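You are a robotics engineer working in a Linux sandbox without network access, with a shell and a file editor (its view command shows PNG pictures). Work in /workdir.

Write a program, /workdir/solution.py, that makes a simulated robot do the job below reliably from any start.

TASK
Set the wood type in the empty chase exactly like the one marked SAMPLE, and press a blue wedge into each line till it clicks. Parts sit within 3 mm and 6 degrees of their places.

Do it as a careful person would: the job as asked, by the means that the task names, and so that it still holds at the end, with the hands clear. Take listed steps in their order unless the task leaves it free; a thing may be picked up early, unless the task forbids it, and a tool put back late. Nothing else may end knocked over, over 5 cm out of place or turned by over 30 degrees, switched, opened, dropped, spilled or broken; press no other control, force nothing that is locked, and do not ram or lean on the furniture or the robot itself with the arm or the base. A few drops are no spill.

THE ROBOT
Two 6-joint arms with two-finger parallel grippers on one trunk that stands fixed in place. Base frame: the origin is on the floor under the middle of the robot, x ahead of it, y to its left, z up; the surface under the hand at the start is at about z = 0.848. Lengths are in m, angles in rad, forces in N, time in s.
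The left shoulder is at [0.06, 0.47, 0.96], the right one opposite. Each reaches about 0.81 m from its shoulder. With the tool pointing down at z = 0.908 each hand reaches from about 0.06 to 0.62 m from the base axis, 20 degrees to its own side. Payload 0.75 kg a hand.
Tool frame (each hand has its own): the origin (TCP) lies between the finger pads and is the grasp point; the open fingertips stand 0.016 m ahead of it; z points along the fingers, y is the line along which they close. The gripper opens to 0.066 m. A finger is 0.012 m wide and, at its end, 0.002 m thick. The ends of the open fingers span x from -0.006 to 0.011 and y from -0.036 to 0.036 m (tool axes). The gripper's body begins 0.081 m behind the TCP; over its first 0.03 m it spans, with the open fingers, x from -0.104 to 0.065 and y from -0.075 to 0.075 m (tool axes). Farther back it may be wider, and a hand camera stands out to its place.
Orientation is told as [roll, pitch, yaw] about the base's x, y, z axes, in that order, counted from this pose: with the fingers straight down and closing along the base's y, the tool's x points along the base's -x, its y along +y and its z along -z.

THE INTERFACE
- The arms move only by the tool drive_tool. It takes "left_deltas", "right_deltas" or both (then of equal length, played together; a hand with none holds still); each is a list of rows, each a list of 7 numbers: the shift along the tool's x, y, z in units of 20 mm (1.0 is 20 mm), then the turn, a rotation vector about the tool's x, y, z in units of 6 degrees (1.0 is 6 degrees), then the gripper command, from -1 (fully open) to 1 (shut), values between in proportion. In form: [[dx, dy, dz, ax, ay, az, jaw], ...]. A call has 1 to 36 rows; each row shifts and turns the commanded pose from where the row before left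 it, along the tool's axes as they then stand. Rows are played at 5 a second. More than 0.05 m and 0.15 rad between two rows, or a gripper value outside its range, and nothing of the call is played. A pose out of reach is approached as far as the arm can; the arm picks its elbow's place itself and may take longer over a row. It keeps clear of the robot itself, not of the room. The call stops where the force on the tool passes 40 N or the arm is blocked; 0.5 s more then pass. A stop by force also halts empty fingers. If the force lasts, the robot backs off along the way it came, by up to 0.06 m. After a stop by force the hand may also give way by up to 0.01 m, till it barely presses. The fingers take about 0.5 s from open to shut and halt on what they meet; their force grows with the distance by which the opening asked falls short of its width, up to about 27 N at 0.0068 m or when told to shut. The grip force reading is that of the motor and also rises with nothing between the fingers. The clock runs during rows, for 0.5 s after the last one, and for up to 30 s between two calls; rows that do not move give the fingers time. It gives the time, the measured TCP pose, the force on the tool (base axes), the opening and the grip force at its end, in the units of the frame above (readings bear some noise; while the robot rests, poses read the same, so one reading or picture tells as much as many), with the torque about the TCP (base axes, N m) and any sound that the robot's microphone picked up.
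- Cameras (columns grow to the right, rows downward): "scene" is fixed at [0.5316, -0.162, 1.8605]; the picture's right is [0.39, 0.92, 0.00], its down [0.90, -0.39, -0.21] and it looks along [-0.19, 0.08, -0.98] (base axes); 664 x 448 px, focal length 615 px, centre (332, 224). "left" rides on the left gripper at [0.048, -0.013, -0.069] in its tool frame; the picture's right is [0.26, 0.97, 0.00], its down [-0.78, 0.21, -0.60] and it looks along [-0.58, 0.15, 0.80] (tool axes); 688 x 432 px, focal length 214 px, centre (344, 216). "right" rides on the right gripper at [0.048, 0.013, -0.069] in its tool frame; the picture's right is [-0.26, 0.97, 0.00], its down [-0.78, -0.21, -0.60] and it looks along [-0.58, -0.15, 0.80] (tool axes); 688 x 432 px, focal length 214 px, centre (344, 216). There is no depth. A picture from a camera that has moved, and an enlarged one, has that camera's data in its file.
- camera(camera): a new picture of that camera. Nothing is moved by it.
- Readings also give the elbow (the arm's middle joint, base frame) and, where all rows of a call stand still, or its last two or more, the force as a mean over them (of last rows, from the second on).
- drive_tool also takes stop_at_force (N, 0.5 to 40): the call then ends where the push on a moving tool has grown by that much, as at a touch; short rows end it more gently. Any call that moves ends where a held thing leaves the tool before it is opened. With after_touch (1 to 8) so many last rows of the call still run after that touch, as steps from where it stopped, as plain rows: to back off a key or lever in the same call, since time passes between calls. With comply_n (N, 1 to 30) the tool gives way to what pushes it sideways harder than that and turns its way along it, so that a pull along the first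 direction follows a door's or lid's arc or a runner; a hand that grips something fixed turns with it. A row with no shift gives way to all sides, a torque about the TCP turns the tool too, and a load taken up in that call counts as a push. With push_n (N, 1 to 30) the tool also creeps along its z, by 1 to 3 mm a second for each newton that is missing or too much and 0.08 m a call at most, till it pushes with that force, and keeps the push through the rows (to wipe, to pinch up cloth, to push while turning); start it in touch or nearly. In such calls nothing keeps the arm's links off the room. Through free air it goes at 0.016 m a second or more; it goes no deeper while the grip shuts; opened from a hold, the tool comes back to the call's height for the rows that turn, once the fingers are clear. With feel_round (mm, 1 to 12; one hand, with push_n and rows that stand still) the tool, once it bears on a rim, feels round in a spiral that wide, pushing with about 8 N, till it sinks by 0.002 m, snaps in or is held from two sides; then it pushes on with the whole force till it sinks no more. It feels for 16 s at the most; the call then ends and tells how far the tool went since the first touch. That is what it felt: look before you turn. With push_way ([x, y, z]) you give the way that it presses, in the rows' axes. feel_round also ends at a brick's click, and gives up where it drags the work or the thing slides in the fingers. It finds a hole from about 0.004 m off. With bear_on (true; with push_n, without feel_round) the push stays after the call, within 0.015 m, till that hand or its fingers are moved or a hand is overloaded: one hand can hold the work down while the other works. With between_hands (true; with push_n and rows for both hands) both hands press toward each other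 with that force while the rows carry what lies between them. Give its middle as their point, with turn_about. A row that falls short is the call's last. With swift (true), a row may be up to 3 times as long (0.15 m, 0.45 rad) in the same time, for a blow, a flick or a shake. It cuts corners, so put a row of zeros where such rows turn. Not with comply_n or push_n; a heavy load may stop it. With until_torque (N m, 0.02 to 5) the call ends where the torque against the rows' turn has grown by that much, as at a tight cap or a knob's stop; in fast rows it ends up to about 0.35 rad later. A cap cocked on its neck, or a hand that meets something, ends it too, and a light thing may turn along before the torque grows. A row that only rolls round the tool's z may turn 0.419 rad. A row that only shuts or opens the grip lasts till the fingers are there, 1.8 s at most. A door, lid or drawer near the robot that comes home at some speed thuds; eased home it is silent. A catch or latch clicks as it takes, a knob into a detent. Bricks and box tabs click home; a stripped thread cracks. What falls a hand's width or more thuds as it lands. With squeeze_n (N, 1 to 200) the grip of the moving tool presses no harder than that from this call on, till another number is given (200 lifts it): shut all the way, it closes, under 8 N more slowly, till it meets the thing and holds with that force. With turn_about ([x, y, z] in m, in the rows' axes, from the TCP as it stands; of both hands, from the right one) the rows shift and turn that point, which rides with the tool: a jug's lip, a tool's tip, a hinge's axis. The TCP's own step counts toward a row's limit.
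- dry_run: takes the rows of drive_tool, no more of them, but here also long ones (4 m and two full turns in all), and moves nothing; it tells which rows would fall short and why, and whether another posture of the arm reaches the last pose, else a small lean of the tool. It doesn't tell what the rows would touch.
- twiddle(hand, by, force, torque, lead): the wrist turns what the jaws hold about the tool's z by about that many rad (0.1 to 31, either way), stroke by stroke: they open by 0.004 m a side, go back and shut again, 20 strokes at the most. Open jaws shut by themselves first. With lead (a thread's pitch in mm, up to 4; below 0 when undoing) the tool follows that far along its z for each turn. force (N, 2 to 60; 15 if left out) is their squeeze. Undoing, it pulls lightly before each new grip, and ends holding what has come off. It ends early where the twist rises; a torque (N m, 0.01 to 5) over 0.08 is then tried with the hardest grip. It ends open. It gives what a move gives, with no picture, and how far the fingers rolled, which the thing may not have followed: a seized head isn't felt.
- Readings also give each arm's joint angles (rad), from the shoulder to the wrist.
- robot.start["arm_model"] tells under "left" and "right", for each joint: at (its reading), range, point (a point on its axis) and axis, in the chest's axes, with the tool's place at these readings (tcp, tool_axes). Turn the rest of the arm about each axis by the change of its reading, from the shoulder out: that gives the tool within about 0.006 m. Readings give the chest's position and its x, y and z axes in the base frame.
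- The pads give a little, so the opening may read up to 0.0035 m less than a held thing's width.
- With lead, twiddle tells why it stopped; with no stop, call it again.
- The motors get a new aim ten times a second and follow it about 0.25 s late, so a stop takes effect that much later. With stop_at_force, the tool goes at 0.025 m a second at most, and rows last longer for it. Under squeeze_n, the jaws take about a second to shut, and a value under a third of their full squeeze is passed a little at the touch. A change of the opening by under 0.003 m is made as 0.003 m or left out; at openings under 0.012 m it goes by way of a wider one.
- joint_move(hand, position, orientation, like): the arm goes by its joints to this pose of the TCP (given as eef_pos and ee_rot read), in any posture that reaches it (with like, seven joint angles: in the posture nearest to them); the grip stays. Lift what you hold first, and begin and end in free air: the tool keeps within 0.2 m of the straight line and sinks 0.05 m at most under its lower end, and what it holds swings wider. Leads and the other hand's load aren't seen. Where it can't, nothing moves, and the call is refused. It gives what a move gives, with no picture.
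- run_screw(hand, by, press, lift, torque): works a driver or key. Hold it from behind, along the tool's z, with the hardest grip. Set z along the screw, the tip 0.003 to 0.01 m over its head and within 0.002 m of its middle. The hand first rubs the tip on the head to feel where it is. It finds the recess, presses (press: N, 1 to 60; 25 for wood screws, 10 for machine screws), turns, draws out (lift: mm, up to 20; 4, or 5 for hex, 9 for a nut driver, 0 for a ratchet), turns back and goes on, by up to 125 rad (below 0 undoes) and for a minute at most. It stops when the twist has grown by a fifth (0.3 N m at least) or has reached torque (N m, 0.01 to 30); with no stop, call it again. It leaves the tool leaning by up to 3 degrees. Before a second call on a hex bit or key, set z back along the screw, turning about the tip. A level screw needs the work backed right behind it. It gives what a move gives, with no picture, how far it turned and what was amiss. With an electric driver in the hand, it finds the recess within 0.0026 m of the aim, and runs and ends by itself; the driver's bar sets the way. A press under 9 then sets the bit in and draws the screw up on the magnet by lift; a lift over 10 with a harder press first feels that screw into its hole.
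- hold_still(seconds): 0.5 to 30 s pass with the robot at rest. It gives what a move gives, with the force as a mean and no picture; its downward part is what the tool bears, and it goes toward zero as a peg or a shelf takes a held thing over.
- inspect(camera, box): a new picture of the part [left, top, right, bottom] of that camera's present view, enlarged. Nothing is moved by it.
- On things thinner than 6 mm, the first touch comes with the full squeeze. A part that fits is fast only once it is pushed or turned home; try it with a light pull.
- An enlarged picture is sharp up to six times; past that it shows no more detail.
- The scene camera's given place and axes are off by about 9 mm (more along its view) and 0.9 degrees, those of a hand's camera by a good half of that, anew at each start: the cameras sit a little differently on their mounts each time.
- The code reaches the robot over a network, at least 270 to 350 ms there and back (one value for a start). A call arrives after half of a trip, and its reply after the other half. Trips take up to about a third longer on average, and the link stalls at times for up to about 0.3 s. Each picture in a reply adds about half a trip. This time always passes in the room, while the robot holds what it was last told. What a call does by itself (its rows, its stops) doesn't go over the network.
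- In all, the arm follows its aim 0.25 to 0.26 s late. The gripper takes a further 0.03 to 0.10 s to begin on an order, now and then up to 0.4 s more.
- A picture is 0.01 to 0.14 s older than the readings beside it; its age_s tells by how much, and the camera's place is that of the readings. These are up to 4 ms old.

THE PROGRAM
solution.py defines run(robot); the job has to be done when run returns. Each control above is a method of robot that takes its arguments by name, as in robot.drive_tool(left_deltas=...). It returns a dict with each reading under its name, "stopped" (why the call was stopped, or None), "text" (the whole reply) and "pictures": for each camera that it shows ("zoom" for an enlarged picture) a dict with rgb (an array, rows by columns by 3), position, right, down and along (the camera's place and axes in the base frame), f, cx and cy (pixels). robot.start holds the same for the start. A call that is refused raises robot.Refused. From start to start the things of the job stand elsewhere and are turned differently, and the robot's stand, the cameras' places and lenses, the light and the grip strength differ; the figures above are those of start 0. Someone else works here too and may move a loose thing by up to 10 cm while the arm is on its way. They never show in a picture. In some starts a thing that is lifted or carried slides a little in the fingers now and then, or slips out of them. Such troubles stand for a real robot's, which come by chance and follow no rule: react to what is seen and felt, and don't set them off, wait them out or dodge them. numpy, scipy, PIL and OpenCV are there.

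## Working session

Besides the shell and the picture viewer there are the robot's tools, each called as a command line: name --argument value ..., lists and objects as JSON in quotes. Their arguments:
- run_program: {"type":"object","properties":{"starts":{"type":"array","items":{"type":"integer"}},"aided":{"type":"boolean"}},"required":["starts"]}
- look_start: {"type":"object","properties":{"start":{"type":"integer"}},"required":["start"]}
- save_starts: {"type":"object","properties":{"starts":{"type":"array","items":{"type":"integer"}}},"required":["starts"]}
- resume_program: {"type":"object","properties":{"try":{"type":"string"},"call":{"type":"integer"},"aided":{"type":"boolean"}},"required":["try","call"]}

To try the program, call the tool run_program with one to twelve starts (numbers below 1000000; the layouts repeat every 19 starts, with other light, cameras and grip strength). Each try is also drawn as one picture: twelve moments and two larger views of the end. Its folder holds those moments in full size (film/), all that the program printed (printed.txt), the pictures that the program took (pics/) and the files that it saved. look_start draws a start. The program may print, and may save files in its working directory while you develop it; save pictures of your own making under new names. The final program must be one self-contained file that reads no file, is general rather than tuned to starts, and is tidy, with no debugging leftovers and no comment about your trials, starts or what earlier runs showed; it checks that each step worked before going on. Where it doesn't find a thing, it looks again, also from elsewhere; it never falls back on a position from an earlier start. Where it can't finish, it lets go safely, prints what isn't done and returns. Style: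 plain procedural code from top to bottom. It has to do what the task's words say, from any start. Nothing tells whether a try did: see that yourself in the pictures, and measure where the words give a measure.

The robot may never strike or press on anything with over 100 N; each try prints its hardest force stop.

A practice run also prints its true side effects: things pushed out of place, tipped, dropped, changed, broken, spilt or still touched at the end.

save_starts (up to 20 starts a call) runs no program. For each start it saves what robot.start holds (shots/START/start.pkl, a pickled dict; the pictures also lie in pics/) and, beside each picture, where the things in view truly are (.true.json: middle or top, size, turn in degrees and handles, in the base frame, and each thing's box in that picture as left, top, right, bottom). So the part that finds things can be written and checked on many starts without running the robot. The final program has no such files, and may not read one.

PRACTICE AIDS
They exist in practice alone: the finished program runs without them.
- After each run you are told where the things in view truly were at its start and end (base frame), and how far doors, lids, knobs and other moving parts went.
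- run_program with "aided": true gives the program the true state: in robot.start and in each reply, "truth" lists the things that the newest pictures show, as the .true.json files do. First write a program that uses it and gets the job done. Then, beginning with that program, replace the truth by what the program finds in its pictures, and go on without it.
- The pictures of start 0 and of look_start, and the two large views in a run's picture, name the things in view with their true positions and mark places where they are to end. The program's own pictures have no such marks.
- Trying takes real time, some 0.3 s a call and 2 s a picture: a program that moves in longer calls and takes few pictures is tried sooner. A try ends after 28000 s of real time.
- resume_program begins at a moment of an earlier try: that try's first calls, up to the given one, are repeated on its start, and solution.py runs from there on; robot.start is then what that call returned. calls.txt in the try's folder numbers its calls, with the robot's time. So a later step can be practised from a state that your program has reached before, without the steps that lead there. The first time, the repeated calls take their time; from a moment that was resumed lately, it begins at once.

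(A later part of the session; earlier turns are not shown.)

```bash
cd /workdir && wc -l src/*.py tail.py && cat src/p1_base.py
```

```text
  407 src/p1_base.py
  244 src/p2_scene.py
  246 src/p3_arm.py
  250 src/p4_work.py
   34 tail.py
 1181 total
"""Copy the SAMPLE forme into the empty chase and lock each line with a wedge.

The scene camera reads the sample and lists the loose parts. The hand cameras measure each
part and the chase from close by. Poses are 4x4 matrices in the base frame. A part's or a
chase's own frame stands under its middle, with x along the line of type and z up.
"""
from types import SimpleNamespace

import cv2
import numpy as np
from scipy import ndimage
from scipy.spatial.transform import Rotation

SIDE = {"left": 1.0, "right": -1.0}
DOWN = np.diag([-1.0, 1.0, -1.0])
UPPER_ARM = np.array([0.0595, 0.0, 0.3])
FOREARM = 0.3
HAND = 0.1998
FRICTION = np.array([0.003, 0.017, 0.007, 0.003, 0.004, 0.004])
STIFFNESS = np.array([100.0, 135.0, 200.0, 80.0, 80.0, 10.0])
FINGERTIP = np.array([0.005, 0.0, 0.0142])
PAD = FINGERTIP - [0.0, 0.0, 0.004]

CHASE_SIZE = np.array([0.1791, 0.1626, 0.016])
CHASE_FLOOR = 0.006
LINE_LENGTH = 0.1515
LINE_WIDTH = 0.031
LINES = (0.052, 0.0, -0.052)
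BODY = 0.030
BLOCK_HEIGHT = 0.020
RELIEF = 0.003
WEDGE_WIDTH, WEDGE_FOOT, WEDGE_TAPER, WEDGE_HEIGHT = 0.016, 0.0115, 0.008, 0.0225
TRAY_FLOOR = 0.004
GRAIN = 0.00025

WOOD, DARK, RED, BLUE, GREEN = range(5)


# ---------------------------------------------------------------- geometry

def frame(rotation=np.eye(3), position=(0.0, 0.0, 0.0)):
    pose = np.eye(4)
    pose[:3, :3] = rotation
    pose[:3, 3] = position
    return pose


def shift(x, y, z):
    return frame(position=(x, y, z))


def turn(axis, angle):
    i, j = {"x": (1, 2), "y": (2, 0), "z": (0, 1)}[axis]
    pose = np.eye(4)
    pose[i, i] = pose[j, j] = np.cos(angle)
    pose[j, i] = np.sin(angle)
    pose[i, j] = -pose[j, i]
    return pose


def inverse(pose):
    return frame(pose[:3, :3].T, -pose[:3, :3].T @ pose[:3, 3])


def carry(pose, points):
    return np.asarray(points) @ pose[:3, :3].T + pose[:3, 3]


def from_twist(twist):
    return frame(cv2.Rodrigues(np.array(twist[3:6], float))[0], twist[:3])


def to_twist(pose):
    return np.r_[pose[:3, 3], Rotation.from_matrix(pose[:3, :3]).as_rotvec()]


def unit(vectors):
    return vectors / np.maximum(np.linalg.norm(vectors, axis=-1, keepdims=True), 1e-12)


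def ramp(values, low, high):
    return np.clip((values - low) / (high - low), 0.0, 1.0)


def spaced(start, end, step):
    count = max(2, int(round(np.linalg.norm(np.subtract(end, start)) / step)))
    return np.linspace(start, end, 2 * count + 1)[1::2]


def yaw_of(pose):
    return np.arctan2(pose[1, 0], pose[0, 0])


def shoulder(hand):
    return np.array([0.06, 0.47 * SIDE[hand], 0.96])


def forward(hand, q):
    return (shift(*shoulder(hand)) @ turn("z", q[0]) @ turn("y", q[1]) @ shift(*UPPER_ARM)
            @ turn("y", q[2]) @ shift(0, 0, FOREARM)
            @ turn("z", q[3]) @ turn("y", q[4]) @ turn("z", q[5]) @ shift(0, 0, HAND))


def joints_for(hand, tools):
    """Joint angles for one tool pose or a stack of them."""
    x, y, z = np.moveaxis(tools[..., :3, 3] - HAND * tools[..., :3, 2] - shoulder(hand), -1, 0)
    upper, crank = np.linalg.norm(UPPER_ARM), np.arctan2(UPPER_ARM[0], UPPER_ARM[2])
    bend = np.arccos(np.clip((x * x + y * y + z * z - upper ** 2 - FOREARM ** 2) / (2 * upper * FOREARM), -1, 1))
    waist = np.arctan2(y, x)
    pitch = np.arctan2(np.hypot(x, y), z) - np.arctan2(FOREARM * np.sin(bend), upper + FOREARM * np.cos(bend)) + bend
    ahead = np.stack([np.cos(waist) * np.sin(pitch), np.sin(waist) * np.sin(pitch), np.cos(pitch)], axis=-1)
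    aside = np.stack([-np.sin(waist), np.cos(waist), np.zeros_like(waist)], axis=-1)
    rest = np.stack([np.cross(aside, ahead), aside, ahead], axis=-2) @ tools[..., :3, :3]
    return np.stack([waist, pitch - bend - crank, bend + crank, np.arctan2(rest[..., 1, 2], rest[..., 0, 2]),
                     np.arccos(np.clip(rest[..., 2, 2], -1, 1)), np.arctan2(rest[..., 2, 1], -rest[..., 2, 0])], axis=-1)


# ---------------------------------------------------------------- models of the things

def edge_rows(start, end, first, second, step):
    """Samples of an edge: place, direction and the normals of the two faces that meet there."""
    way = unit(np.subtract(end, start))
    return [(point, way, first, second) for point in spaced(start, end, step)]


def prism(section, depth, colour, step):
    """A convex body whose x-z section, given anticlockwise, is drawn out along y."""
    ends = np.array([[0, -depth / 2, 0], [0, depth / 2, 0]])
    outline = np.array([(x, 0.0, z) for x, z in section])
    following = np.roll(outline, -1, axis=0)
    normals = unit(np.cross([0, 1, 0], following - outline))
    edges, skin = [], []
    for start, end, normal, before in zip(outline, following, normals, np.roll(normals, 1, axis=0)):
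        edges += edge_rows(start + ends[0], start + ends[1], normal, before, step)
        for cap in ends:
            edges += edge_rows(start + cap, end + cap, normal, unit(cap), step)
        skin += [(a + b, normal) for a in spaced(start, end, step) for b in spaced(*ends, step)]
    low, high = outline.min(axis=0) + ends[0], outline.max(axis=0) + ends[1]
    for x in spaced(low[0], high[0], step):
        for z in spaced(low[2], high[2], step):
            if np.all(np.sum(([x, 0, z] - outline) * normals, axis=1) < 0):
                skin += [(cap + [x, 0, z], unit(cap)) for cap in ends]
    return SimpleNamespace(edges=np.array(edges), skin=np.array(skin), paint=np.full(len(skin), colour),
                           colour=colour, size=high - low, step=step, marks=np.zeros((0, 3)),
                           corners=np.vstack([outline + cap for cap in ends]), symmetric=False, squarish=False, slack=0.0)


def box(width, depth, height, colour, step):
    return prism([(-width / 2, 0), (width / 2, 0), (width / 2, height), (-width / 2, height)], depth, colour, step)


def wedge_model():
    half = [(WEDGE_FOOT / 2, 0), (WEDGE_WIDTH / 2, WEDGE_TAPER), (WEDGE_WIDTH / 2, WEDGE_HEIGHT)]
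    model = prism(half + [(-x, z) for x, z in half[::-1]], BODY, BLUE, 0.0015)
    model.symmetric, model.glyph = True, np.zeros((16, 16))
    return model


def chase_model():
    """The dark frame with the rims and floors of its three lines and its white label."""
    model = box(*CHASE_SIZE, DARK, 0.004)
    top, up = CHASE_SIZE[2], np.array([0.0, 0.0, 1.0])
    square = np.array([(-1, -1, 0), (1, -1, 0), (1, 1, 0), (-1, 1, 0), (-1, -1, 0)]) / 2
    label_middle, label_size = np.array([0, -0.0743, top]), np.array([0.0702, 0.0117, 1])
    edges = []
    for y in LINES:
        rim = square * [LINE_LENGTH, LINE_WIDTH, 0] + [0, y, top]
        for start, end in zip(rim, rim[1:]):
            inward, depth = unit(np.cross(up, end - start)), up * (top - CHASE_FLOOR)
            edges += edge_rows(start, end, up, inward, model.step)
            edges += edge_rows(start - depth, end - depth, inward, inward, 2 * model.step)
    label = square * label_size + label_middle
    for start, end in zip(label, label[1:]):
        edges += edge_rows(start, end, up, up, model.step)
    model.edges = np.vstack([model.edges, edges])
    points = model.skin[:, 0]
    on_label = np.all(np.abs(points - label_middle) < label_size / 2, axis=1) & (points[:, 2] == top)
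    in_line = (np.abs(points[:, 0]) < LINE_LENGTH / 2) & (np.abs(points[:, 1:2] - LINES).min(axis=1) < LINE_WIDTH / 2)
    model.marks = points[on_label]
    model.skin, model.paint = model.skin[~on_label & ~in_line], model.paint[~on_label & ~in_line]
    return model


def finger_model(opening):
    """The outline of the two fingertips as the hand's own camera sees it, in the tool frame."""
    outline = np.array([(-0.0089, 0.0025, -0.011), (0.0, 0.0, 0.0142), (0.010, 0.0, 0.0142),
                        (0.010, 0.0017, 0.0142), (0.015, 0.0130, -0.011)])
    edges = []
    for side in (-1, 1):
        points = (outline + [0, opening / 2, 0]) * [1, side, 1]
        for start, end in zip(points, points[1:]):
            edges += [(point, side * unit(end - start)) for point in spaced(start, end, 0.001)]
    return np.array(edges)


def probes(model, eye):
    """Points seen from the eye, the colour to look for at each and whether it should be there."""
    seen = np.sum((eye - model.skin[:, 0]) * model.skin[:, 1], axis=1)
    share = seen[seen > 0] / np.linalg.norm(eye - model.skin[seen > 0, 0], axis=1)
    place, _, first, second = model.edges.transpose(1, 0, 2)
    outer = np.sum((eye - place) * first, axis=1) * np.sum((eye - place) * second, axis=1) < 0
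    outer &= np.any(np.abs(place[:, :2]) > model.size[:2] / 2 - 0.005, axis=1)
    beside = [(place + (model.slack + k * model.step) * unit(first + second))[outer] for k in (1, 2)]
    beside = np.vstack(beside + [model.marks])
    count = len(beside)
    return (np.vstack([model.skin[seen > 0, 0], beside]), np.r_[model.paint[seen > 0], np.full(count, model.colour)],
            np.r_[share, -np.ones(count)])


# ---------------------------------------------------------------- pictures

def colour_maps(rgb):
    """How much each pixel looks like wood, dark grey, red, blue and green, from 0 to 1."""
    smooth = cv2.GaussianBlur(rgb.astype(np.float32) / 255, (0, 0), 0.7)
    hue, sat, value = cv2.split(cv2.cvtColor(smooth, cv2.COLOR_RGB2HSV))
    warm = (hue > 15) & (hue < 55) & (sat > 0.3) & (value > 0.3)
    table_hue = float(np.median(np.r_[hue[warm & (hue < 31) & (sat > 0.55)], np.full(2000, 26.0)]))
    value /= np.percentile(np.r_[value[warm], np.full(200, 0.6)], 75)
    green = ramp(sat, 0.12, 0.22) * ramp(np.abs(hue - 135), 50, 35)
    return cv2.merge([
        ramp(hue - table_hue, 3, 8) * ramp(hue, 80, 60) * ramp(sat, 0.15, 0.28) * ramp(value, 0.12, 0.2),
        ramp(value, 0.8, 0.6) * ramp(sat * value, 0.22, 0.14) * (1 - green),
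        ramp(np.abs(hue - 180), 160, 170) * ramp(sat, 0.3, 0.45),
        ramp(np.abs(hue - 214), 26, 18) * ramp(sat, 0.42, 0.55) * ramp(value, 0.12, 0.2),
        green])


def view_of(picture):
    axes = Rotation.from_matrix(np.column_stack([picture["right"], picture["down"], picture["along"]]))
    rgb = np.asarray(picture["rgb"])
    return SimpleNamespace(rgb=rgb, maps=colour_maps(rgb), f=picture["f"],
                           tones=cv2.GaussianBlur(np.sqrt(rgb.astype(np.float32) + 20), (0, 0), 0.7),
                           centre=np.array([picture["cx"], picture["cy"]]) - 0.5,
                           pose=frame(axes.as_matrix(), picture["position"]), tool=None, opening=None)


def project(view, points):
    local = (np.asarray(points) - view.pose[:3, 3]) @ view.pose[:3, :3]
    return local[..., :2] / np.maximum(local[..., 2:], 1e-3) * view.f + view.centre


def sample(image, pixels):
    """The image at pixels laid out as rows by columns by 2."""
    grid = pixels.astype(np.float32)
    layers = [cv2.remap(layer, grid, None, cv2.INTER_LINEAR, borderMode=cv2.BORDER_REPLICATE)
              for layer in cv2.split(image)]
    return np.stack(layers, axis=-1)


def in_picture(view, pixels):
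    return np.all((pixels > 2) & (pixels < np.array(view.rgb.shape[1::-1]) - 3), axis=-1)


def top_view(view, pose, half_x, half_y, step):
    """The colour maps on a grid in the x-y plane of a pose, indexed [x, y], and the grid itself."""
    xs, ys = (np.arange(-round(half / step), round(half / step) + 1) * step for half in (half_x, half_y))
    grid = np.stack(np.meshgrid(xs, ys, [0.0], indexing="ij"), axis=-1)[:, :, 0]
    pixels = project(view, carry(pose, grid))
    return sample(view.maps, pixels) * in_picture(view, pixels)[..., None], grid


def in_sight(view, points, screens):
    """Which points are in the picture and hidden neither by the fingers nor by the screens."""
    eye = view.pose[:3, 3]
    clear = in_picture(view, project(view, points))
    for model, pose in screens:
        start = carry(inverse(pose), eye)
        rays = carry(inverse(pose), points) - start + 1e-9
        bounds = np.array([model.corners.min(axis=0) - 0.003, model.corners.max(axis=0) + 0.003])
        cuts = (bounds[:, None] - start) / rays
        clear &= cuts.min(axis=0).max(axis=1) > np.minimum(cuts.max(axis=0).min(axis=1), 1)
    if view.tool is not None:
        start = carry(inverse(view.tool), eye)
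        rays = carry(inverse(view.tool), points) - start
        along = np.clip((np.linspace(-0.05, 0.016, 23)[:, None] - start[2]) / np.maximum(rays[:, 2], 1e-6), 0, 1)
        x, y, z = np.moveaxis(start + along[..., None] * rays, -1, 0)
        back, out = 0.0165 - z, np.abs(y) - view.opening / 2
        clear &= ~np.any((back > 0) & (out > 0.001) & (out < 0.003 + 0.45 * back) & (x > -0.001 - 0.22 * back)
                         & (x < 0.011 + 0.25 * back + 0.008 * (back > 0.055)), axis=0)
    return clear


# ---------------------------------------------------------------- fitting models to pictures

def probes_in_view(view, things, screens):
    found = []
    for model, pose in things:
        points, paint, weight = probes(model, carry(inverse(pose), view.pose[:3, 3]))
        found.append((carry(pose, points), paint, weight))
    points, paint, weight = (np.concatenate(column) for column in zip(*found))
    clear = in_sight(view, points, screens)
    return points[clear], paint[clear], weight[clear]


def colours_at(maps, pixels, paint):
    column = np.clip(pixels[..., 0] + 0.5, 0, maps.shape[1] - 1).astype(int)
    row = np.clip(pixels[..., 1] + 0.5, 0, maps.shape[0] - 1).astype(int)
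    return maps[row, column, paint]


def likeness(view, model, pose, screens=()):
    """The share of a model's colours that the picture shows at this pose."""
    points, paint, weight = probes_in_view(view, [(model, pose)], screens)
    if len(points) < 40:
        return 0.0
    return 0.5 + (colours_at(view.maps, project(view, points), paint) - 0.5) @ weight / np.abs(weight).sum()


def fit_colours(view, pose, doubt, things, screens=()):
    """Search, within the covariance doubt, for the pose at which the things' colours fit best."""
    points, paint, weight = probes_in_view(view, things, screens)
    if len(points) < 40:
        return pose
    dice = np.random.default_rng(0)
    chosen = dice.permutation(len(points))[:700]
    points, paint, weight = carry(inverse(pose), points[chosen]), paint[chosen], weight[chosen]
    root = np.linalg.cholesky(doubt)
    seen = inverse(view.pose) @ pose
    blur = np.sqrt(np.trace(doubt[:3, :3]) / 3) * view.f / max(seen[2, 3], 0.05)
    best, spread = np.zeros((1, 6)), 1.5
    while spread * blur > 1.0 or spread > 0.5:
        size = 2 * int(min(0.4 * spread * blur, 8)) + 1
        maps = cv2.blur(view.maps, (size, size))
        count = 1500 if spread * blur > 20 else 400
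        tries = np.vstack([best, best[dice.integers(len(best), size=count)] + dice.normal(0, spread, (count, 6))])
        twists = tries @ root.T
        turns = (seen[:3, :3] @ Rotation.from_rotvec(twists[:, 3:]).as_matrix()).transpose(0, 2, 1)
        local = points @ turns + carry(seen, twists[:, :3])[:, None]
        pixels = local[..., :2] / np.maximum(local[..., 2:], 1e-3) * view.f + view.centre
        score = colours_at(maps, pixels, paint) @ weight / np.abs(weight).sum() - 0.002 * np.sum(tries ** 2, axis=1)
        best, spread = tries[np.argsort(-score)[:12]], spread * 0.6
    return pose @ from_twist(root @ best[0])


def find_edges(view, points, ways, reach, colour=None):
    """The nearest clear edge across each model edge: its pixel, the normal and whether there is one."""
    pixels = project(view, points)
    along = unit(project(view, points + 1e-4 * ways) - pixels)
    across = along[:, ::-1] * [-1, 1]
    offsets = np.arange(-reach - 1, reach + 1.01, 0.5)
    line = pixels[:, None] + offsets[:, None] * across[:, None]
    profile = sample(view.tones, np.concatenate([line + k * along[:, None] for k in (-1.5, 0, 1.5)]))
    profile = profile.reshape(3, len(points), -1, 3).mean(axis=0)
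    slope = np.linalg.norm(profile[:, 2:] - profile[:, :-2], axis=2)
    before, here, after = slope[:, :-2], slope[:, 1:-1], slope[:, 2:]
    score = np.minimum(here, 0.8) * (here >= np.maximum(before, after)) * np.exp(-(offsets[2:-2] / reach) ** 2)
    if colour is not None:
        shade = np.ascontiguousarray(view.maps[..., colour])
        score *= 0.15 + 0.85 * sample(shade, line[:, 2:-2] + 2 * across[:, None])[..., 0]
    pick = np.arange(len(points)), score.argmax(axis=1)
    fine = 0.25 * (before[pick] - after[pick]) / np.minimum(before[pick] - 2 * here[pick] + after[pick], -1e-6)
    return pixels + (offsets[2:-2][pick[1]] + fine)[:, None] * across, across, score[pick] > 0.12


def edges_in_view(view, model, pose, screens):
    """The model's visible edges, directed so that the body lies on the positive side of an outline."""
    place, way, first, second = model.edges.transpose(1, 0, 2)
    to_eye = unit(carry(inverse(pose), view.pose[:3, 3]) - place)
    facing = np.sort([np.sum(to_eye * first, axis=1), np.sum(to_eye * second, axis=1)], axis=0)
    shown = ((facing[0] * facing[1] < 0) | (facing[0] > 0.12)) & (np.abs(np.sum(to_eye * way, axis=1)) < 0.93)
    shown &= in_sight(view, carry(pose, place), screens)
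    outward = np.sum(np.cross(to_eye, way) * (first + second), axis=1, keepdims=True)
    return place[shown], (way * np.where(outward < 0, -1, 1))[shown]


def robust_step(gaps, found, reach, stiffness, offset):
    """The twist that closes the gaps (as they are, then with each axis nudged), and the share closed."""
    slopes, step = (gaps[1:] - gaps[0]) / 1e-5, np.zeros(6)
    for _ in range(6):
        weighted = slopes * found / (1 + ((gaps[0] + step @ slopes) * 4 / reach) ** 2)
        step = -np.linalg.solve(weighted @ slopes.T + stiffness, weighted @ gaps[0] + stiffness @ offset)
    return step, np.mean(found & (np.abs(gaps[0] + step @ slopes) < 1.3))


def fit_edges(view, model, pose, expected, doubt, screens=(), reaches=(7, 5, 3, 2, 2)):
    """Draw a pose onto the picture's edges; also gives the share of the edges that were found."""
    stiffness = np.linalg.inv(doubt)
    share = 0.0
    for reach in reaches:
        points, ways = edges_in_view(view, model, pose, screens)
        if len(points) < 20:
            return pose, 0.0
        pixels, across, found = find_edges(view, carry(pose, points), ways @ pose[:3, :3].T, reach,
                                           None if model.colour == DARK else model.colour)
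        gaps = np.array([np.sum((project(view, carry(pose @ from_twist(nudge), points)) - pixels) * across, axis=1)
                         for nudge in np.vstack([np.zeros(6), 1e-5 * np.eye(6)])])
        step, share = robust_step(gaps, found, reach, stiffness, to_twist(inverse(expected) @ pose))
        pose = pose @ from_twist(step)
    return pose, share


def locate(view, model, starts, doubt, screens=()):
    """The best edge fit from several starting poses, the first being the expected one.

    Gives the pose with the shares of its edges and of its colours that the picture shows.
    """
    fits = []
    for start in starts:
        pose, share = fit_edges(view, model, start, starts[0], doubt, screens, (11, 7, 5, 3, 2, 2))
        fits.append((pose, share, likeness(view, model, pose, screens)))
    return max(fits, key=lambda fit: fit[1] + 2 * fit[2])


def spread_of(*sigmas):
    return np.diag(np.square(sigmas))
```

```bash
cd /workdir && cat src/p2_scene.py
```

```text
# ---------------------------------------------------------------- reading the table

def stencil(view, model, pose, level, half, step):
    """A model's probes as weights on a top view grid at the given level, centred over the pose."""
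    eye = view.pose[:3, 3]
    points, paint, weight = probes(model, carry(inverse(pose), eye))
    points = carry(pose, points)
    points += (eye - points) * (level - points[:, 2:]) / (eye[2] - points[:, 2:])
    cells = np.clip(np.rint((points[:, :2] - pose[:2, 3]) / step).astype(int) + half, 0, 2 * half)
    shape = (2 * half + 1, 2 * half + 1, 4)
    index = np.ravel_multi_index((cells[:, 0], cells[:, 1], paint), shape)
    return np.bincount(index, weight, np.prod(shape)).reshape(shape).astype(np.float32)


def find_chases(view, model, table):
    """Rough poses of the chases in a wide view, best first."""
    step, middle = 0.004, shift(0.45, 0.0, table)
    maps, grid = top_view(view, middle @ shift(0, 0, CHASE_SIZE[2]), 0.4, 0.8, step)
    dark = np.where(in_picture(view, project(view, carry(middle, grid))), maps[..., DARK] - 0.5, 0)
    yaws = np.radians(np.arange(0, 360, 4))
    scores = []
    for yaw in yaws:
        weights = stencil(view, model, middle @ turn("z", yaw), table + CHASE_SIZE[2], 36, step)[..., DARK]
        weights = np.where(weights > 0, weights / weights[weights > 0].sum(), -weights / weights[weights < 0].sum())
        scores.append(cv2.filter2D(dark, -1, weights, borderType=cv2.BORDER_CONSTANT))
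    scores, poses = np.array(scores), []
    while scores.max() > 0.4 and len(poses) < 4:
        k, i, j = np.unravel_index(scores.argmax(), scores.shape)
        poses.append(middle @ shift(*grid[i, j]) @ turn("z", yaws[k]))
        scores[:, np.linalg.norm(grid - grid[i, j], axis=2) < 0.14] = 0
    return poses


def fit_chase(view, model, rough, height_doubt, screens=()):
    """The pose of a chase near a rough one, its label to the front, and how well it fits."""
    doubt = spread_of(0.004, 0.004, height_doubt, 1e-5, 1e-5, 0.04)
    pose = fit_colours(view, rough, doubt, [(model, rough)], screens)
    pose = max((pose, pose @ turn("z", np.pi)),
               key=lambda way: np.median(sample(view.tones, project(view, carry(way, model.marks))[None])))
    pose, share = fit_edges(view, model, pose, pose, doubt, screens)
    return pose, share


def block_model(glyph, colour, width=None):
    """A block whose face bears the glyph, a mask indexed [x, y]. Without a width its outline is rough."""
    model = box(width or len(glyph) * GRAIN, BODY, BLOCK_HEIGHT, WOOD, 0.0015)
    model.slack = 0.0 if width else 0.003
    cells = np.clip((model.skin[:, 0, :2] + model.size[:2] / 2) / GRAIN, 0, np.array(glyph.shape) - 1).astype(int)
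    inked = glyph[cells[:, 0], cells[:, 1]] & (model.skin[:, 1, 2] > 0.5)
    model.paint[inked] = colour
    model.skin[inked, 0, 2] += RELIEF
    cut = glyph[ndimage.find_objects(glyph.astype(int))[0]]
    model.glyph = cv2.resize(cut.astype(np.float32), (8, 8), interpolation=cv2.INTER_AREA)
    model.symmetric = np.abs(model.glyph - np.rot90(model.glyph, 2)).mean() < 0.1
    model.squarish = np.abs(model.glyph - np.rot90(model.glyph)).mean() < 0.15 and abs(model.size[0] - BODY) < 0.005
    return model


def read_glyphs(view, pose, length):
    """The glyphs on a stretch of type whose foot has this pose, each as a mask and a colour."""
    face, _ = top_view(view, pose @ shift(0, 0, BLOCK_HEIGHT + RELIEF / 2), length / 2, BODY / 2, GRAIN)
    ink = np.pad(face[3:-3, 5:-5, [WOOD, BLUE, GREEN]].sum(axis=2) < 0.5, ((3, 3), (5, 5)))
    labels, count = ndimage.label(ndimage.binary_opening(ink, np.ones((6, 6))))
    masks = [labels == k for k in range(1, count + 1) if np.sum(labels == k) * GRAIN ** 2 > 6e-5]
    return [(mask, RED if face[..., RED][mask].mean() > 0.4 else DARK) for mask in masks]


def read_line(view, pose):
    """Rough models of a line's blocks from its closed end on, and the end (1 or -1) of its wedge."""
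    face, grid = top_view(view, pose @ shift(0, 0, WEDGE_HEIGHT), LINE_LENGTH / 2, BODY / 2, 0.001)
    blue = face[..., BLUE].mean(axis=1) > 0.5
    if blue.sum() * 0.001 < WEDGE_WIDTH / 2:
        return [], 0
    wedge_end = int(np.sign(grid[blue, 0, 0].mean()))
    glyphs = read_glyphs(view, pose @ shift(-wedge_end * WEDGE_WIDTH / 2, 0, 0), LINE_LENGTH - WEDGE_WIDTH - 0.001)
    spans = [np.flatnonzero(mask.any(axis=1))[[0, -1]] for mask, _ in glyphs]
    seams = [0] + [(end + start + 1) // 2 for (_, end), (start, _) in zip(spans, spans[1:])] + [None]
    blocks = [block_model(mask[start:end], colour) for (mask, colour), start, end in zip(glyphs, seams, seams[1:])]
    return blocks[::wedge_end], wedge_end


def measure_block(view, model, pose):
    """A truer model of a block, from its outline against the green tray."""
    pose = fit_colours(view, pose, spread_of(0.001, 0.001, 1e-5, 1e-5, 1e-5, 0.03), [(model, pose)])
    eye, half, ends = carry(inverse(pose), view.pose[:3, 3]), model.size[0] / 2, []
    for side in (-1, 1):
        edge = pose @ shift(side * half, 0, 0.0 if side * eye[0] > half else BLOCK_HEIGHT)
        grid = top_view(view, edge, 0.004, 0.006, GRAIN / 2)[1]
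        red, green, _ = sample(view.tones, project(view, carry(edge, grid))).mean(axis=1).T
        ends.append(side * half + grid[np.argmax(side * np.gradient(np.maximum(green / red, 0.98))), 0, 0])
    glyphs = read_glyphs(view, pose @ shift(np.mean(ends), 0, 0), ends[1] - ends[0])
    note("measure", half * 2e3, np.array(ends) * 1e3, (ends[1] - ends[0]) * 1e3, len(glyphs))
    return block_model(*glyphs[0], ends[1] - ends[0]) if len(glyphs) == 1 else model


def find_parts(view, middle, shapes):
    """Rough poses of parts lying round a point: (evidence, model, pose), clearest first.

    Each shape is a model with the pose in which it rests over the origin.
    """
    step, half = 0.0015, 19
    level = middle[2, 3] + BLOCK_HEIGHT
    maps, grid = top_view(view, middle @ shift(0, 0, BLOCK_HEIGHT), 0.27, 0.27, step)
    body = ndimage.binary_closing(maps[..., [WOOD, RED, BLUE]].sum(axis=2) > 0.5, np.ones((7, 7)))
    cells = np.argwhere(ndimage.binary_erosion(body, np.ones((5, 5)))[half:-half, half:-half])
    guesses = [(model, turn("z", yaw) @ rest) for model, rest in shapes
               for yaw in np.radians(np.arange(0, 180 if model.symmetric and rest[2, 2] > 0.9 else 360, 7.5))]
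    weights = np.array([stencil(view, model, middle @ pose, level, half, step).ravel() for model, pose in guesses])
    perfect = np.maximum(weights, 0).sum(axis=1)
    windows = np.lib.stride_tricks.sliding_window_view(maps[..., :4], (2 * half + 1, 2 * half + 1, 4))[:, :, 0]
    evidence, choice = np.zeros(len(cells)), np.zeros(len(cells), int)
    for start in range(0, len(cells), 1000):
        i, j = cells[start:start + 1000].T
        score = 3 * (windows[i, j].reshape(len(i), -1) @ weights.T) - 2 * perfect
        evidence[start:start + 1000], choice[start:start + 1000] = score.max(axis=1), score.argmax(axis=1)
    found = []
    while len(cells) and evidence.max() > 30:
        k = evidence.argmax()
        model, pose = guesses[choice[k]]
        found.append((evidence[k], model, middle @ shift(*grid[tuple(cells[k] + half)]) @ pose))
        evidence[np.linalg.norm(cells - cells[k], axis=1) * step < 0.016] = 0
    return found


def take_view(job, camera, pose, point=None, span=None):
    """A picture from a camera standing at pose, enlarged so that it spans so much round a point."""
    wide = job.robot.start["pictures"][camera]
    size = np.array(wide["rgb"].shape[1::-1])
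    zoom = 1.0
    if point is not None:
        local = carry(inverse(pose), point)
        zoom = min(6.0, size[1] * local[2] / (span * wide["f"]))
    if zoom < 1.15:
        return view_of(job.robot.camera(camera=camera)["pictures"][camera])
    half = size / zoom / 2
    middle = np.clip(local[:2] / local[2] * wide["f"] + [wide["cx"], wide["cy"]], half, size - half)
    corners = [int(round(value)) for value in np.r_[middle - half, middle + half]]
    return view_of(job.robot.inspect(camera=camera, box=corners)["pictures"]["zoom"])


def scene_view(job, point=None, span=None):
    return take_view(job, "scene", job.scene_pose, point, span)


def filled_lines(pose):
    row = box(LINE_LENGTH - 0.004, BODY - 0.004, BLOCK_HEIGHT, WOOD, 0.05)
    return [(row, pose @ shift(0, y, CHASE_FLOOR)) for y in LINES]


def same_kind(a, b):
    return a.colour == b.colour and abs(a.size[0] - b.size[0]) < 0.004 and np.abs(a.glyph - b.glyph).mean() < 0.1


def read_sample(job):
    """Find both chases and note, line by line, which part goes where. True if all was clear."""
    job.sample = job.chase = None
    for rough in find_chases(scene_view(job), job.frame, job.table):
        view = scene_view(job, rough[:3, 3], 0.27)
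        full = top_view(view, rough @ shift(0, 0, 0.027), 0.07, 0.07, 0.002)[0][..., WOOD].mean() > 0.15
        pose, share = fit_chase(view, job.frame, rough, 0.015, filled_lines(rough) if full else ())
        if share > 0.6 and full:
            job.sample = pose
        elif share > 0.6:
            job.chase = pose
        if job.sample is not None and job.chase is not None:
            break
    else:
        return False
    job.table = job.chase[2, 3]
    job.kinds, texts = [wedge_model()], []
    for y in LINES:
        foot = job.sample @ shift(0, y, CHASE_FLOOR)
        blocks, wedge_end = read_line(scene_view(job, carry(foot, [0, 0, BLOCK_HEIGHT]), 0.175), foot)
        for block in blocks:
            if not any(same_kind(block, kind) for kind in job.kinds):
                job.kinds.append(block)
        texts.append(([[same_kind(block, kind) for kind in job.kinds].index(True) for block in blocks] + [0], wedge_end))
    note("texts", texts)
    survey(job)
    for k, kind in enumerate(job.kinds):
        poses = [pose for model, pose in job.loose if model is kind]
        if not poses:
            return False
        if kind.colour == WOOD:
            job.kinds[k] = measure_block(scene_view(job, poses[0][:3, 3], 0.1), kind, poses[0])
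    job.lines = []
    for y, (text, wedge_end) in zip(LINES, texts):
        widths = np.array([job.kinds[k].size[0] for k in text])
        if abs(widths.sum() - LINE_LENGTH) > 0.008:
            return False
        widths += (LINE_LENGTH - 0.001 - widths.sum()) / len(text)
        places = wedge_end * (np.cumsum(widths) - widths / 2 - LINE_LENGTH / 2)
        job.lines.append([SimpleNamespace(model=job.kinds[k], place=shift(x, y, CHASE_FLOOR), pose=None)
                          for k, x in zip(text, places)])
    return True


def parts_set(job, chase):
    return [(slot.model, chase @ slot.pose) for line in job.lines for slot in line if slot.pose is not None]


def find_tray(job, view):
    """The middle of the green tray and the points of its floor that are well off the rim."""
    plane = shift(0.45, 0.0, job.table + TRAY_FLOOR)
    maps, grid = top_view(view, plane, 0.35, 0.7, 0.004)
    labels, _ = ndimage.label(ndimage.binary_opening(maps[..., GREEN] > 0.5, np.ones((2, 2))))
    sizes = np.bincount(labels.ravel(), minlength=2)[1:]
    if sizes.max() < 800:
        return None
    middle, size, angle = cv2.minAreaRect(grid[labels == sizes.argmax() + 1][:, :2].astype(np.float32))
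    pose = plane @ shift(*middle, 0) @ turn("z", np.radians(angle))
    xs, ys = (np.linspace(-half, half, int(half / 0.005) + 2) for half in np.abs(np.array(size) / 2 - 0.036))
    return pose[:3, 3], carry(pose, [(x, y, 0) for x in xs for y in ys])


def survey(job):
    """Look the table over from the scene camera: the chase, the tray and the loose parts."""
    wide = scene_view(job)
    middle, job.floor = find_tray(job, wide)
    view = scene_view(job, middle, 0.38)
    before, job.loose = job.loose, []
    for _, model, pose in find_parts(view, shift(*middle), [(kind, np.eye(4)) for kind in job.kinds]):
        if any(np.all(np.abs(carry(inverse(chase), pose[:3, 3])[:2]) < CHASE_SIZE[:2] / 2) for chase in (job.chase, job.sample)):
            continue
        doubt = spread_of(0.001, 0.001, 1e-5, 1e-5, 1e-5, 0.06)
        pose = fit_colours(view, pose, doubt, [(model, pose)])
        pose, share = fit_edges(view, model, pose, pose, doubt, reaches=(2, 1.5))
        if model.squarish:
            close = scene_view(job, pose[:3, 3], 0.1)
            fits = [locate(close, model, [pose @ turn("z", quarter)], doubt) for quarter in (0, np.pi / 2)]
            note("squarish", [fit[1:] for fit in fits])
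            pose = max(fits, key=lambda fit: fit[1] + 2 * fit[2])[0]
        if likeness(view, model, pose) < 0.85:
            note("doubtful", model.size[0] * 1e3, pose[:2, 3] * 1e3, likeness(view, model, pose), share)
        if likeness(view, model, pose) > 0.78:
            job.loose.append((model, pose))
    if job.upright is None:
        job.upright = np.angle(sum(np.exp(1j * yaw_of(pose)) for model, pose in job.loose if not model.symmetric))
    for model, pose in job.loose:
        yaws = [yaw_of(old) for _, old in before if np.linalg.norm(old[:3, 3] - pose[:3, 3]) < 0.02] + [job.upright]
        if model.symmetric and np.cos(yaw_of(pose) - yaws[0]) < 0:
            pose[:3, :2] *= -1
```

```bash
cd /workdir && cat src/p3_arm.py
```

```text
# ---------------------------------------------------------------- the arms

def new_arm(start, hand):
    """What is known of an arm: its aim, its friction, its camera's mount and its reading errors."""
    aim = frame(Rotation.from_euler("xyz", start[hand + "_ee_rot"]).as_matrix() @ DOWN, start[hand + "_eef_pos"])
    doubt = spread_of(0.008, 0.008, 0.008, 0.015, 0.015, 0.015, 0.014, 0.014, 0.012, 0.015,
                      0.003, 0.003, 0.003, 0.04, 0.04, 0.04)
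    return SimpleNamespace(aim=aim, opening=0.066, mount=inverse(aim) @ view_of(start["pictures"][hand]).pose,
                           lag=np.zeros((6, 10)), lag_doubt=np.tile(np.eye(10), (6, 1, 1)),
                           errors=np.zeros(16), doubt=doubt, drift=0.004 * doubt)


def read_joints(job, hand):
    rotation = Rotation.from_euler("xyz", job.reading[hand + "_ee_rot"]).as_matrix() @ DOWN
    return joints_for(hand, frame(rotation, job.reading[hand + "_eef_pos"]))


def true_tool(hand, errors, q):
    """The tool pose for read joints, given the errors of the joints, the scene frame and the tool."""
    return shift(*errors[6:9]) @ turn("z", errors[9]) @ forward(hand, q + errors[:6]) @ from_twist(errors[10:])


def joints_to_read(job, hand, tools):
    errors = job.arms[hand].errors
    scene = shift(*errors[6:9]) @ turn("z", errors[9])
    return joints_for(hand, inverse(scene) @ tools @ inverse(from_twist(errors[10:]))) - errors[:6]


def tool_now(job, hand):
    return true_tool(hand, job.arms[hand].errors, read_joints(job, hand))


def play(job, hand, aims, **options):
    """Send a series of aims to an arm. False if the robot stopped short of them."""
    arm, rows = job.arms[hand], []
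    for aim in aims:
        twist = to_twist(inverse(arm.aim) @ aim)
        count = int(max(np.linalg.norm(twist[:3]) / 0.045, np.linalg.norm(twist[3:]) / 0.14)) + 1
        for part in [arm.aim @ from_twist(twist * k / count) for k in range(1, count + 1)]:
            row = to_twist(inverse(arm.aim) @ part) / np.repeat([0.02, np.radians(6)], 3)
            rows.append([float(value) for value in row] + [float(1 - arm.opening / 0.033)])
            arm.aim = part
    for first in range(0, len(rows), 36):
        job.reading = job.robot.drive_tool(**{hand + "_deltas": rows[first:first + 36]}, **options)
        job.clicks += "click" in job.reading["text"] or "snap" in job.reading["text"]
        if job.reading["stopped"]:
            arm.aim = forward(hand, read_joints(job, hand))
            return False
    return True


def set_jaws(job, hand, opening):
    job.arms[hand].opening = opening
    play(job, hand, [job.arms[hand].aim] * 2)
    return job.reading[hand + "_width"]


def lag_of(job, hand, q, way):
    """How far each joint stays behind its aim when it goes that way, and the terms this is learnt from."""
    reach = np.linalg.norm((forward(hand, q)[:3, 3] - shoulder(hand))[:2]) - 0.5
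    posture = 0.008 * (q - [0.0, 0.5, 1.3, 0.0, 1.1, 0.0])
    terms = np.array([[0.008, 0.05 * reach, 0.004 * sign, 0.02 * sign * reach, *posture] for sign in way])
    return way * FRICTION + np.sum(terms * job.arms[hand].lag, axis=1), terms


def learn_lag(arm, terms, way, short):
    for j in np.flatnonzero(way):
        spread = arm.lag_doubt[j] @ terms[j]
        gain = spread / (terms[j] @ spread + 0.004 ** 2)
        arm.lag[j] += gain * np.clip(short[j], -0.02, 0.02)
        arm.lag_doubt[j] -= np.outer(gain, spread)
        arm.lag_doubt[j, 0, 0] += 0.02


def move(job, hand, goals, step=0.03, press=None):
    """Go through tool poses on straight lines, leading each joint by its lag.

    A move that may touch something is given press, the force with which it is to bear down.
    After any other, what is left over corrects the lag.
    """
    arm, q = job.arms[hand], read_joints(job, hand)
    aim = np.clip(joints_for(hand, arm.aim), *np.sort([q + lag_of(job, hand, q, np.full(6, sign))[0] for sign in (-1, 1)], axis=0))
    way, start, aims = np.zeros(6), tool_now(job, hand), []
    for goal in goals:
        first, last = joints_to_read(job, hand, start), joints_to_read(job, hand, goal)
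        levers = np.array([forward(hand, last)[2, 3] - forward(hand, last + nudge)[2, 3] for nudge in 1e-5 * np.eye(6)]) / 1e-5
        count = int(max(np.linalg.norm(goal[:3, 3] - start[:3, 3]) / step, np.abs(last - first).max() / (4 * max(step, 0.008)))) + 1
        for share in np.arange(1, count + 1) / count:
            tool = true_tool(hand, arm.errors, first + share * (last - first))
            tool[:3, 3] = start[:3, 3] + share * (goal[:3, 3] - start[:3, 3])
            target = joints_to_read(job, hand, tool) + (press or 0.0) * levers / STIFFNESS
            moving = np.abs(target - q) > 0.001
            way[moving], q[moving] = np.sign(target - q)[moving], target[moving]
            aim[way != 0] = (q + lag_of(job, hand, q, way)[0])[way != 0]
            aim[2] = max(aim[2], 0.42)
            aims.append(forward(hand, aim))
        start = goal
    arrived = play(job, hand, aims + aims[-1:])
    if press is None and arrived and q[2] > 0.45:
        learn_lag(arm, lag_of(job, hand, q, way)[1], way, q - read_joints(job, hand))
    return arrived


def settle(job, hand, goal, within=0.0015, tries=4):
    """Repeat small corrections till the fingertips are at the goal."""
    for attempt in range(tries + 1):
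        miss = to_twist(inverse(goal @ shift(*PAD)) @ tool_now(job, hand) @ shift(*PAD))
        if np.linalg.norm(miss[:3]) < within and np.linalg.norm(miss[3:]) < 9 * within:
            return True
        if attempt < tries:
            move(job, hand, [goal], 0.01)
    return False


def raised(pose, height):
    return shift(0, 0, height) @ pose


def tool_over(point, heading, tilt):
    """The tool with its pads at a point, its camera toward heading and its fingers tilted that way."""
    return shift(*point) @ turn("z", heading + np.pi) @ frame(DOWN) @ turn("y", tilt) @ shift(*-PAD)


def travel(job, hand, goal):
    """Go up, across above everything that stands in the work area, and down to the goal."""
    here, level = tool_now(job, hand), job.table + 0.075
    way = [raised(pose, max(0.0, level - pose[2, 3])) for pose in (here, goal)]
    return move(job, hand, way + [goal])


def park(job, hand):
    point, heading = ((0.30, 0.58, 1.02), -1.57) if hand == "left" else ((0.12, -0.22, 1.02), 2.2)
    goal = tool_over(point, heading, 0.0)
    if np.linalg.norm(goal[:3, 3] - tool_now(job, hand)[:3, 3]) > 0.04:
        move(job, hand, [raised(tool_now(job, hand), max(0.0, 0.97 - tool_now(job, hand)[2, 3])), goal], 0.04)


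def hand_view(job, hand, point=None, span=None):
    tool = tool_now(job, hand)
    camera = tool @ job.arms[hand].mount
    view = take_view(job, hand, camera, point, span)
    view.pose, view.tool, view.opening = camera, tool, job.reading[hand + "_width"]
    return view


def fit_mount(views, mount):
    """The camera's pose on the hand from pictures of the fingertips, and the share of outline found."""
    offsets = np.stack(np.meshgrid(*[np.arange(-0.018, 0.0181, 0.0012)] * 3), axis=-1).reshape(-1, 3)
    score = -20 * np.sum(offsets ** 2, axis=1)
    for view in views:
        view.pose = mount
        points, ways = finger_model(view.opening).transpose(1, 0, 2)
        across = unit(project(view, points + 1e-4 * ways) - project(view, points))[:, ::-1] * [-1, 1]
        light = cv2.GaussianBlur(np.minimum(view.tones.max(axis=2), 10), (0, 0), 2.5)
        pixels = project(view, points - offsets[:, None])
        score += np.tanh(sample(light, pixels - 5 * across) - sample(light, pixels + 5 * across)).mean(axis=(1, 2))
    fitted = shift(*offsets[score.argmax()]) @ mount
    stiffness = np.linalg.inv(spread_of(0.006, 0.006, 0.006, 0.003, 0.003, 0.003))
    for reach in (8, 6, 4, 3, 2):
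        gaps, found = [], []
        for view in views:
            view.pose = fitted
            points, ways = finger_model(view.opening).transpose(1, 0, 2)
            pixels, across, clear = find_edges(view, points, ways, reach)
            moved = [carry(fitted @ from_twist(-nudge) @ inverse(fitted), points)
                     for nudge in np.vstack([np.zeros(6), 1e-5 * np.eye(6)])]
            gaps.append(np.sum((project(view, moved) - pixels) * across, axis=2))
            found.append(clear)
        step, share = robust_step(np.hstack(gaps), np.hstack(found), reach, stiffness, to_twist(inverse(mount) @ fitted))
        fitted = fitted @ from_twist(step)
    return fitted, share


def calibrate(job, hand):
    """Find where the hand's camera sits by looking at the fingertips over the table."""
    views = []
    for k in range(6):
        job.arms[hand].opening = (0.064, 0.046)[k % 2]
        move(job, hand, [tool_over((0.42, SIDE[hand] * (0.38 - 0.05 * k), 1.03), -SIDE[hand] * np.pi / 2, 0.3)], 0.04)
        set_jaws(job, hand, job.arms[hand].opening)
        views.append(hand_view(job, hand, carry(tool_now(job, hand), [0.003, 0, 0]), 0.09))
        if k > 0:
            mount, share = fit_mount(views[-2:], job.arms[hand].mount)
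            note("mount", hand, to_twist(inverse(job.arms[hand].mount) @ mount) * 1e3, share)
            if share > 0.7:
                job.arms[hand].mount = mount
                return True
    return False


def apparent_doubt(job, hand, pose):
    """How a thing's apparent pose depends on the arm's errors, and the covariance of that pose."""
    arm, q = job.arms[hand], read_joints(job, hand)
    believed = inverse(pose) @ true_tool(hand, arm.errors, q)
    slopes = np.array([to_twist(believed @ inverse(true_tool(hand, arm.errors + nudge, q)) @ pose)
                       for nudge in 1e-5 * np.eye(len(arm.errors))]).T / 1e-5
    return slopes, slopes @ arm.doubt @ slopes.T + spread_of(0.0015, 0.0015, 0.0015, 0.012, 0.012, 0.02)


def sight(job, hand, model, pose, beside, held=()):
    """Measure a thing's pose with the hand's camera and learn the arm's errors from it.

    While those are little known, the things beside it help. None if it isn't near the expected pose.
    """
    arm = job.arms[hand]
    slopes, doubt = apparent_doubt(job, hand, pose)
    blur = np.sqrt(np.trace(doubt[:3, :3]) / 3)
    view = hand_view(job, hand, carry(pose, [0, 0, model.size[2] / 2]), model.size.max() + 0.03 + 10 * blur)
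    beside = [thing for thing in beside if np.linalg.norm(thing[1][:3, 3] - pose[:3, 3]) < 0.13]
    rough = blur > 0.006 and model.colour != DARK
    seen = fit_colours(view, pose, doubt, [(model, pose)] + (beside if rough else []), held)
    screens = list(held) + [(other, seen @ inverse(pose) @ place) for other, place in beside]
    if rough:
        share, match = 1.0, likeness(view, model, seen, screens)
        doubt = doubt + spread_of(0.002, 0.002, 0.003, 0.03, 0.03, 0.01)
    else:
        seen, share, match = locate(view, model, [pose, seen], doubt, screens)
    note("sight", hand, model.size[0] * 1e3, "blur", blur * 1e3, to_twist(inverse(pose) @ seen) * 1e3, share, match, view=(view, model, seen, screens))
    if share < 0.6 or match < 0.8:
        return None
    gain = arm.doubt @ slopes.T @ np.linalg.inv(doubt)
    arm.errors += gain @ to_twist(inverse(pose) @ seen)
    arm.doubt = arm.doubt - gain @ slopes @ arm.doubt + arm.drift
    return tool_now(job, hand) @ inverse(view.tool) @ seen


def sight_held(job, hand, model, grasp):
    """Measure how the part sits in the fingers. Gives the tool in the part's frame, or None."""
    if job.reading[hand + "_width"] < 0.006:
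        return None
    pad = grasp @ shift(*PAD)
    closing = np.round(pad[:3, 1])
    pad[:3, :3] = cv2.Rodrigues(np.cross(pad[:3, 1], closing))[0] @ pad[:3, :3]
    pad[:3, 3] -= closing * np.dot(closing, pad[:3, 3] - [0, 0, model.size[2] / 2])
    pose = tool_now(job, hand) @ shift(*PAD) @ inverse(pad)
    view = hand_view(job, hand, carry(pose, [0, 0, model.size[2] / 2]), 0.07)
    slopes = np.array([to_twist(pad @ from_twist(nudge) @ inverse(pad)) for nudge in 1e-5 * np.eye(6)]).T / 1e-5
    for slack in (1, 3):
        doubt = slopes @ spread_of(0.002 * slack, 0.0004, 0.002 * slack, 0.005, 0.04 * slack ** 2, 0.008) @ slopes.T
        seen, share, match = locate(view, model, [pose, fit_colours(view, pose, doubt, [(model, pose)])], doubt)
        note("held", hand, model.size[0] * 1e3, to_twist(inverse(pad) @ inverse(pose) @ seen @ pad) * 1e3, share, match, view=(view, model, seen, ()))
        if share > 0.55 and match > 0.8:
            return inverse(seen) @ view.tool
    return None
```

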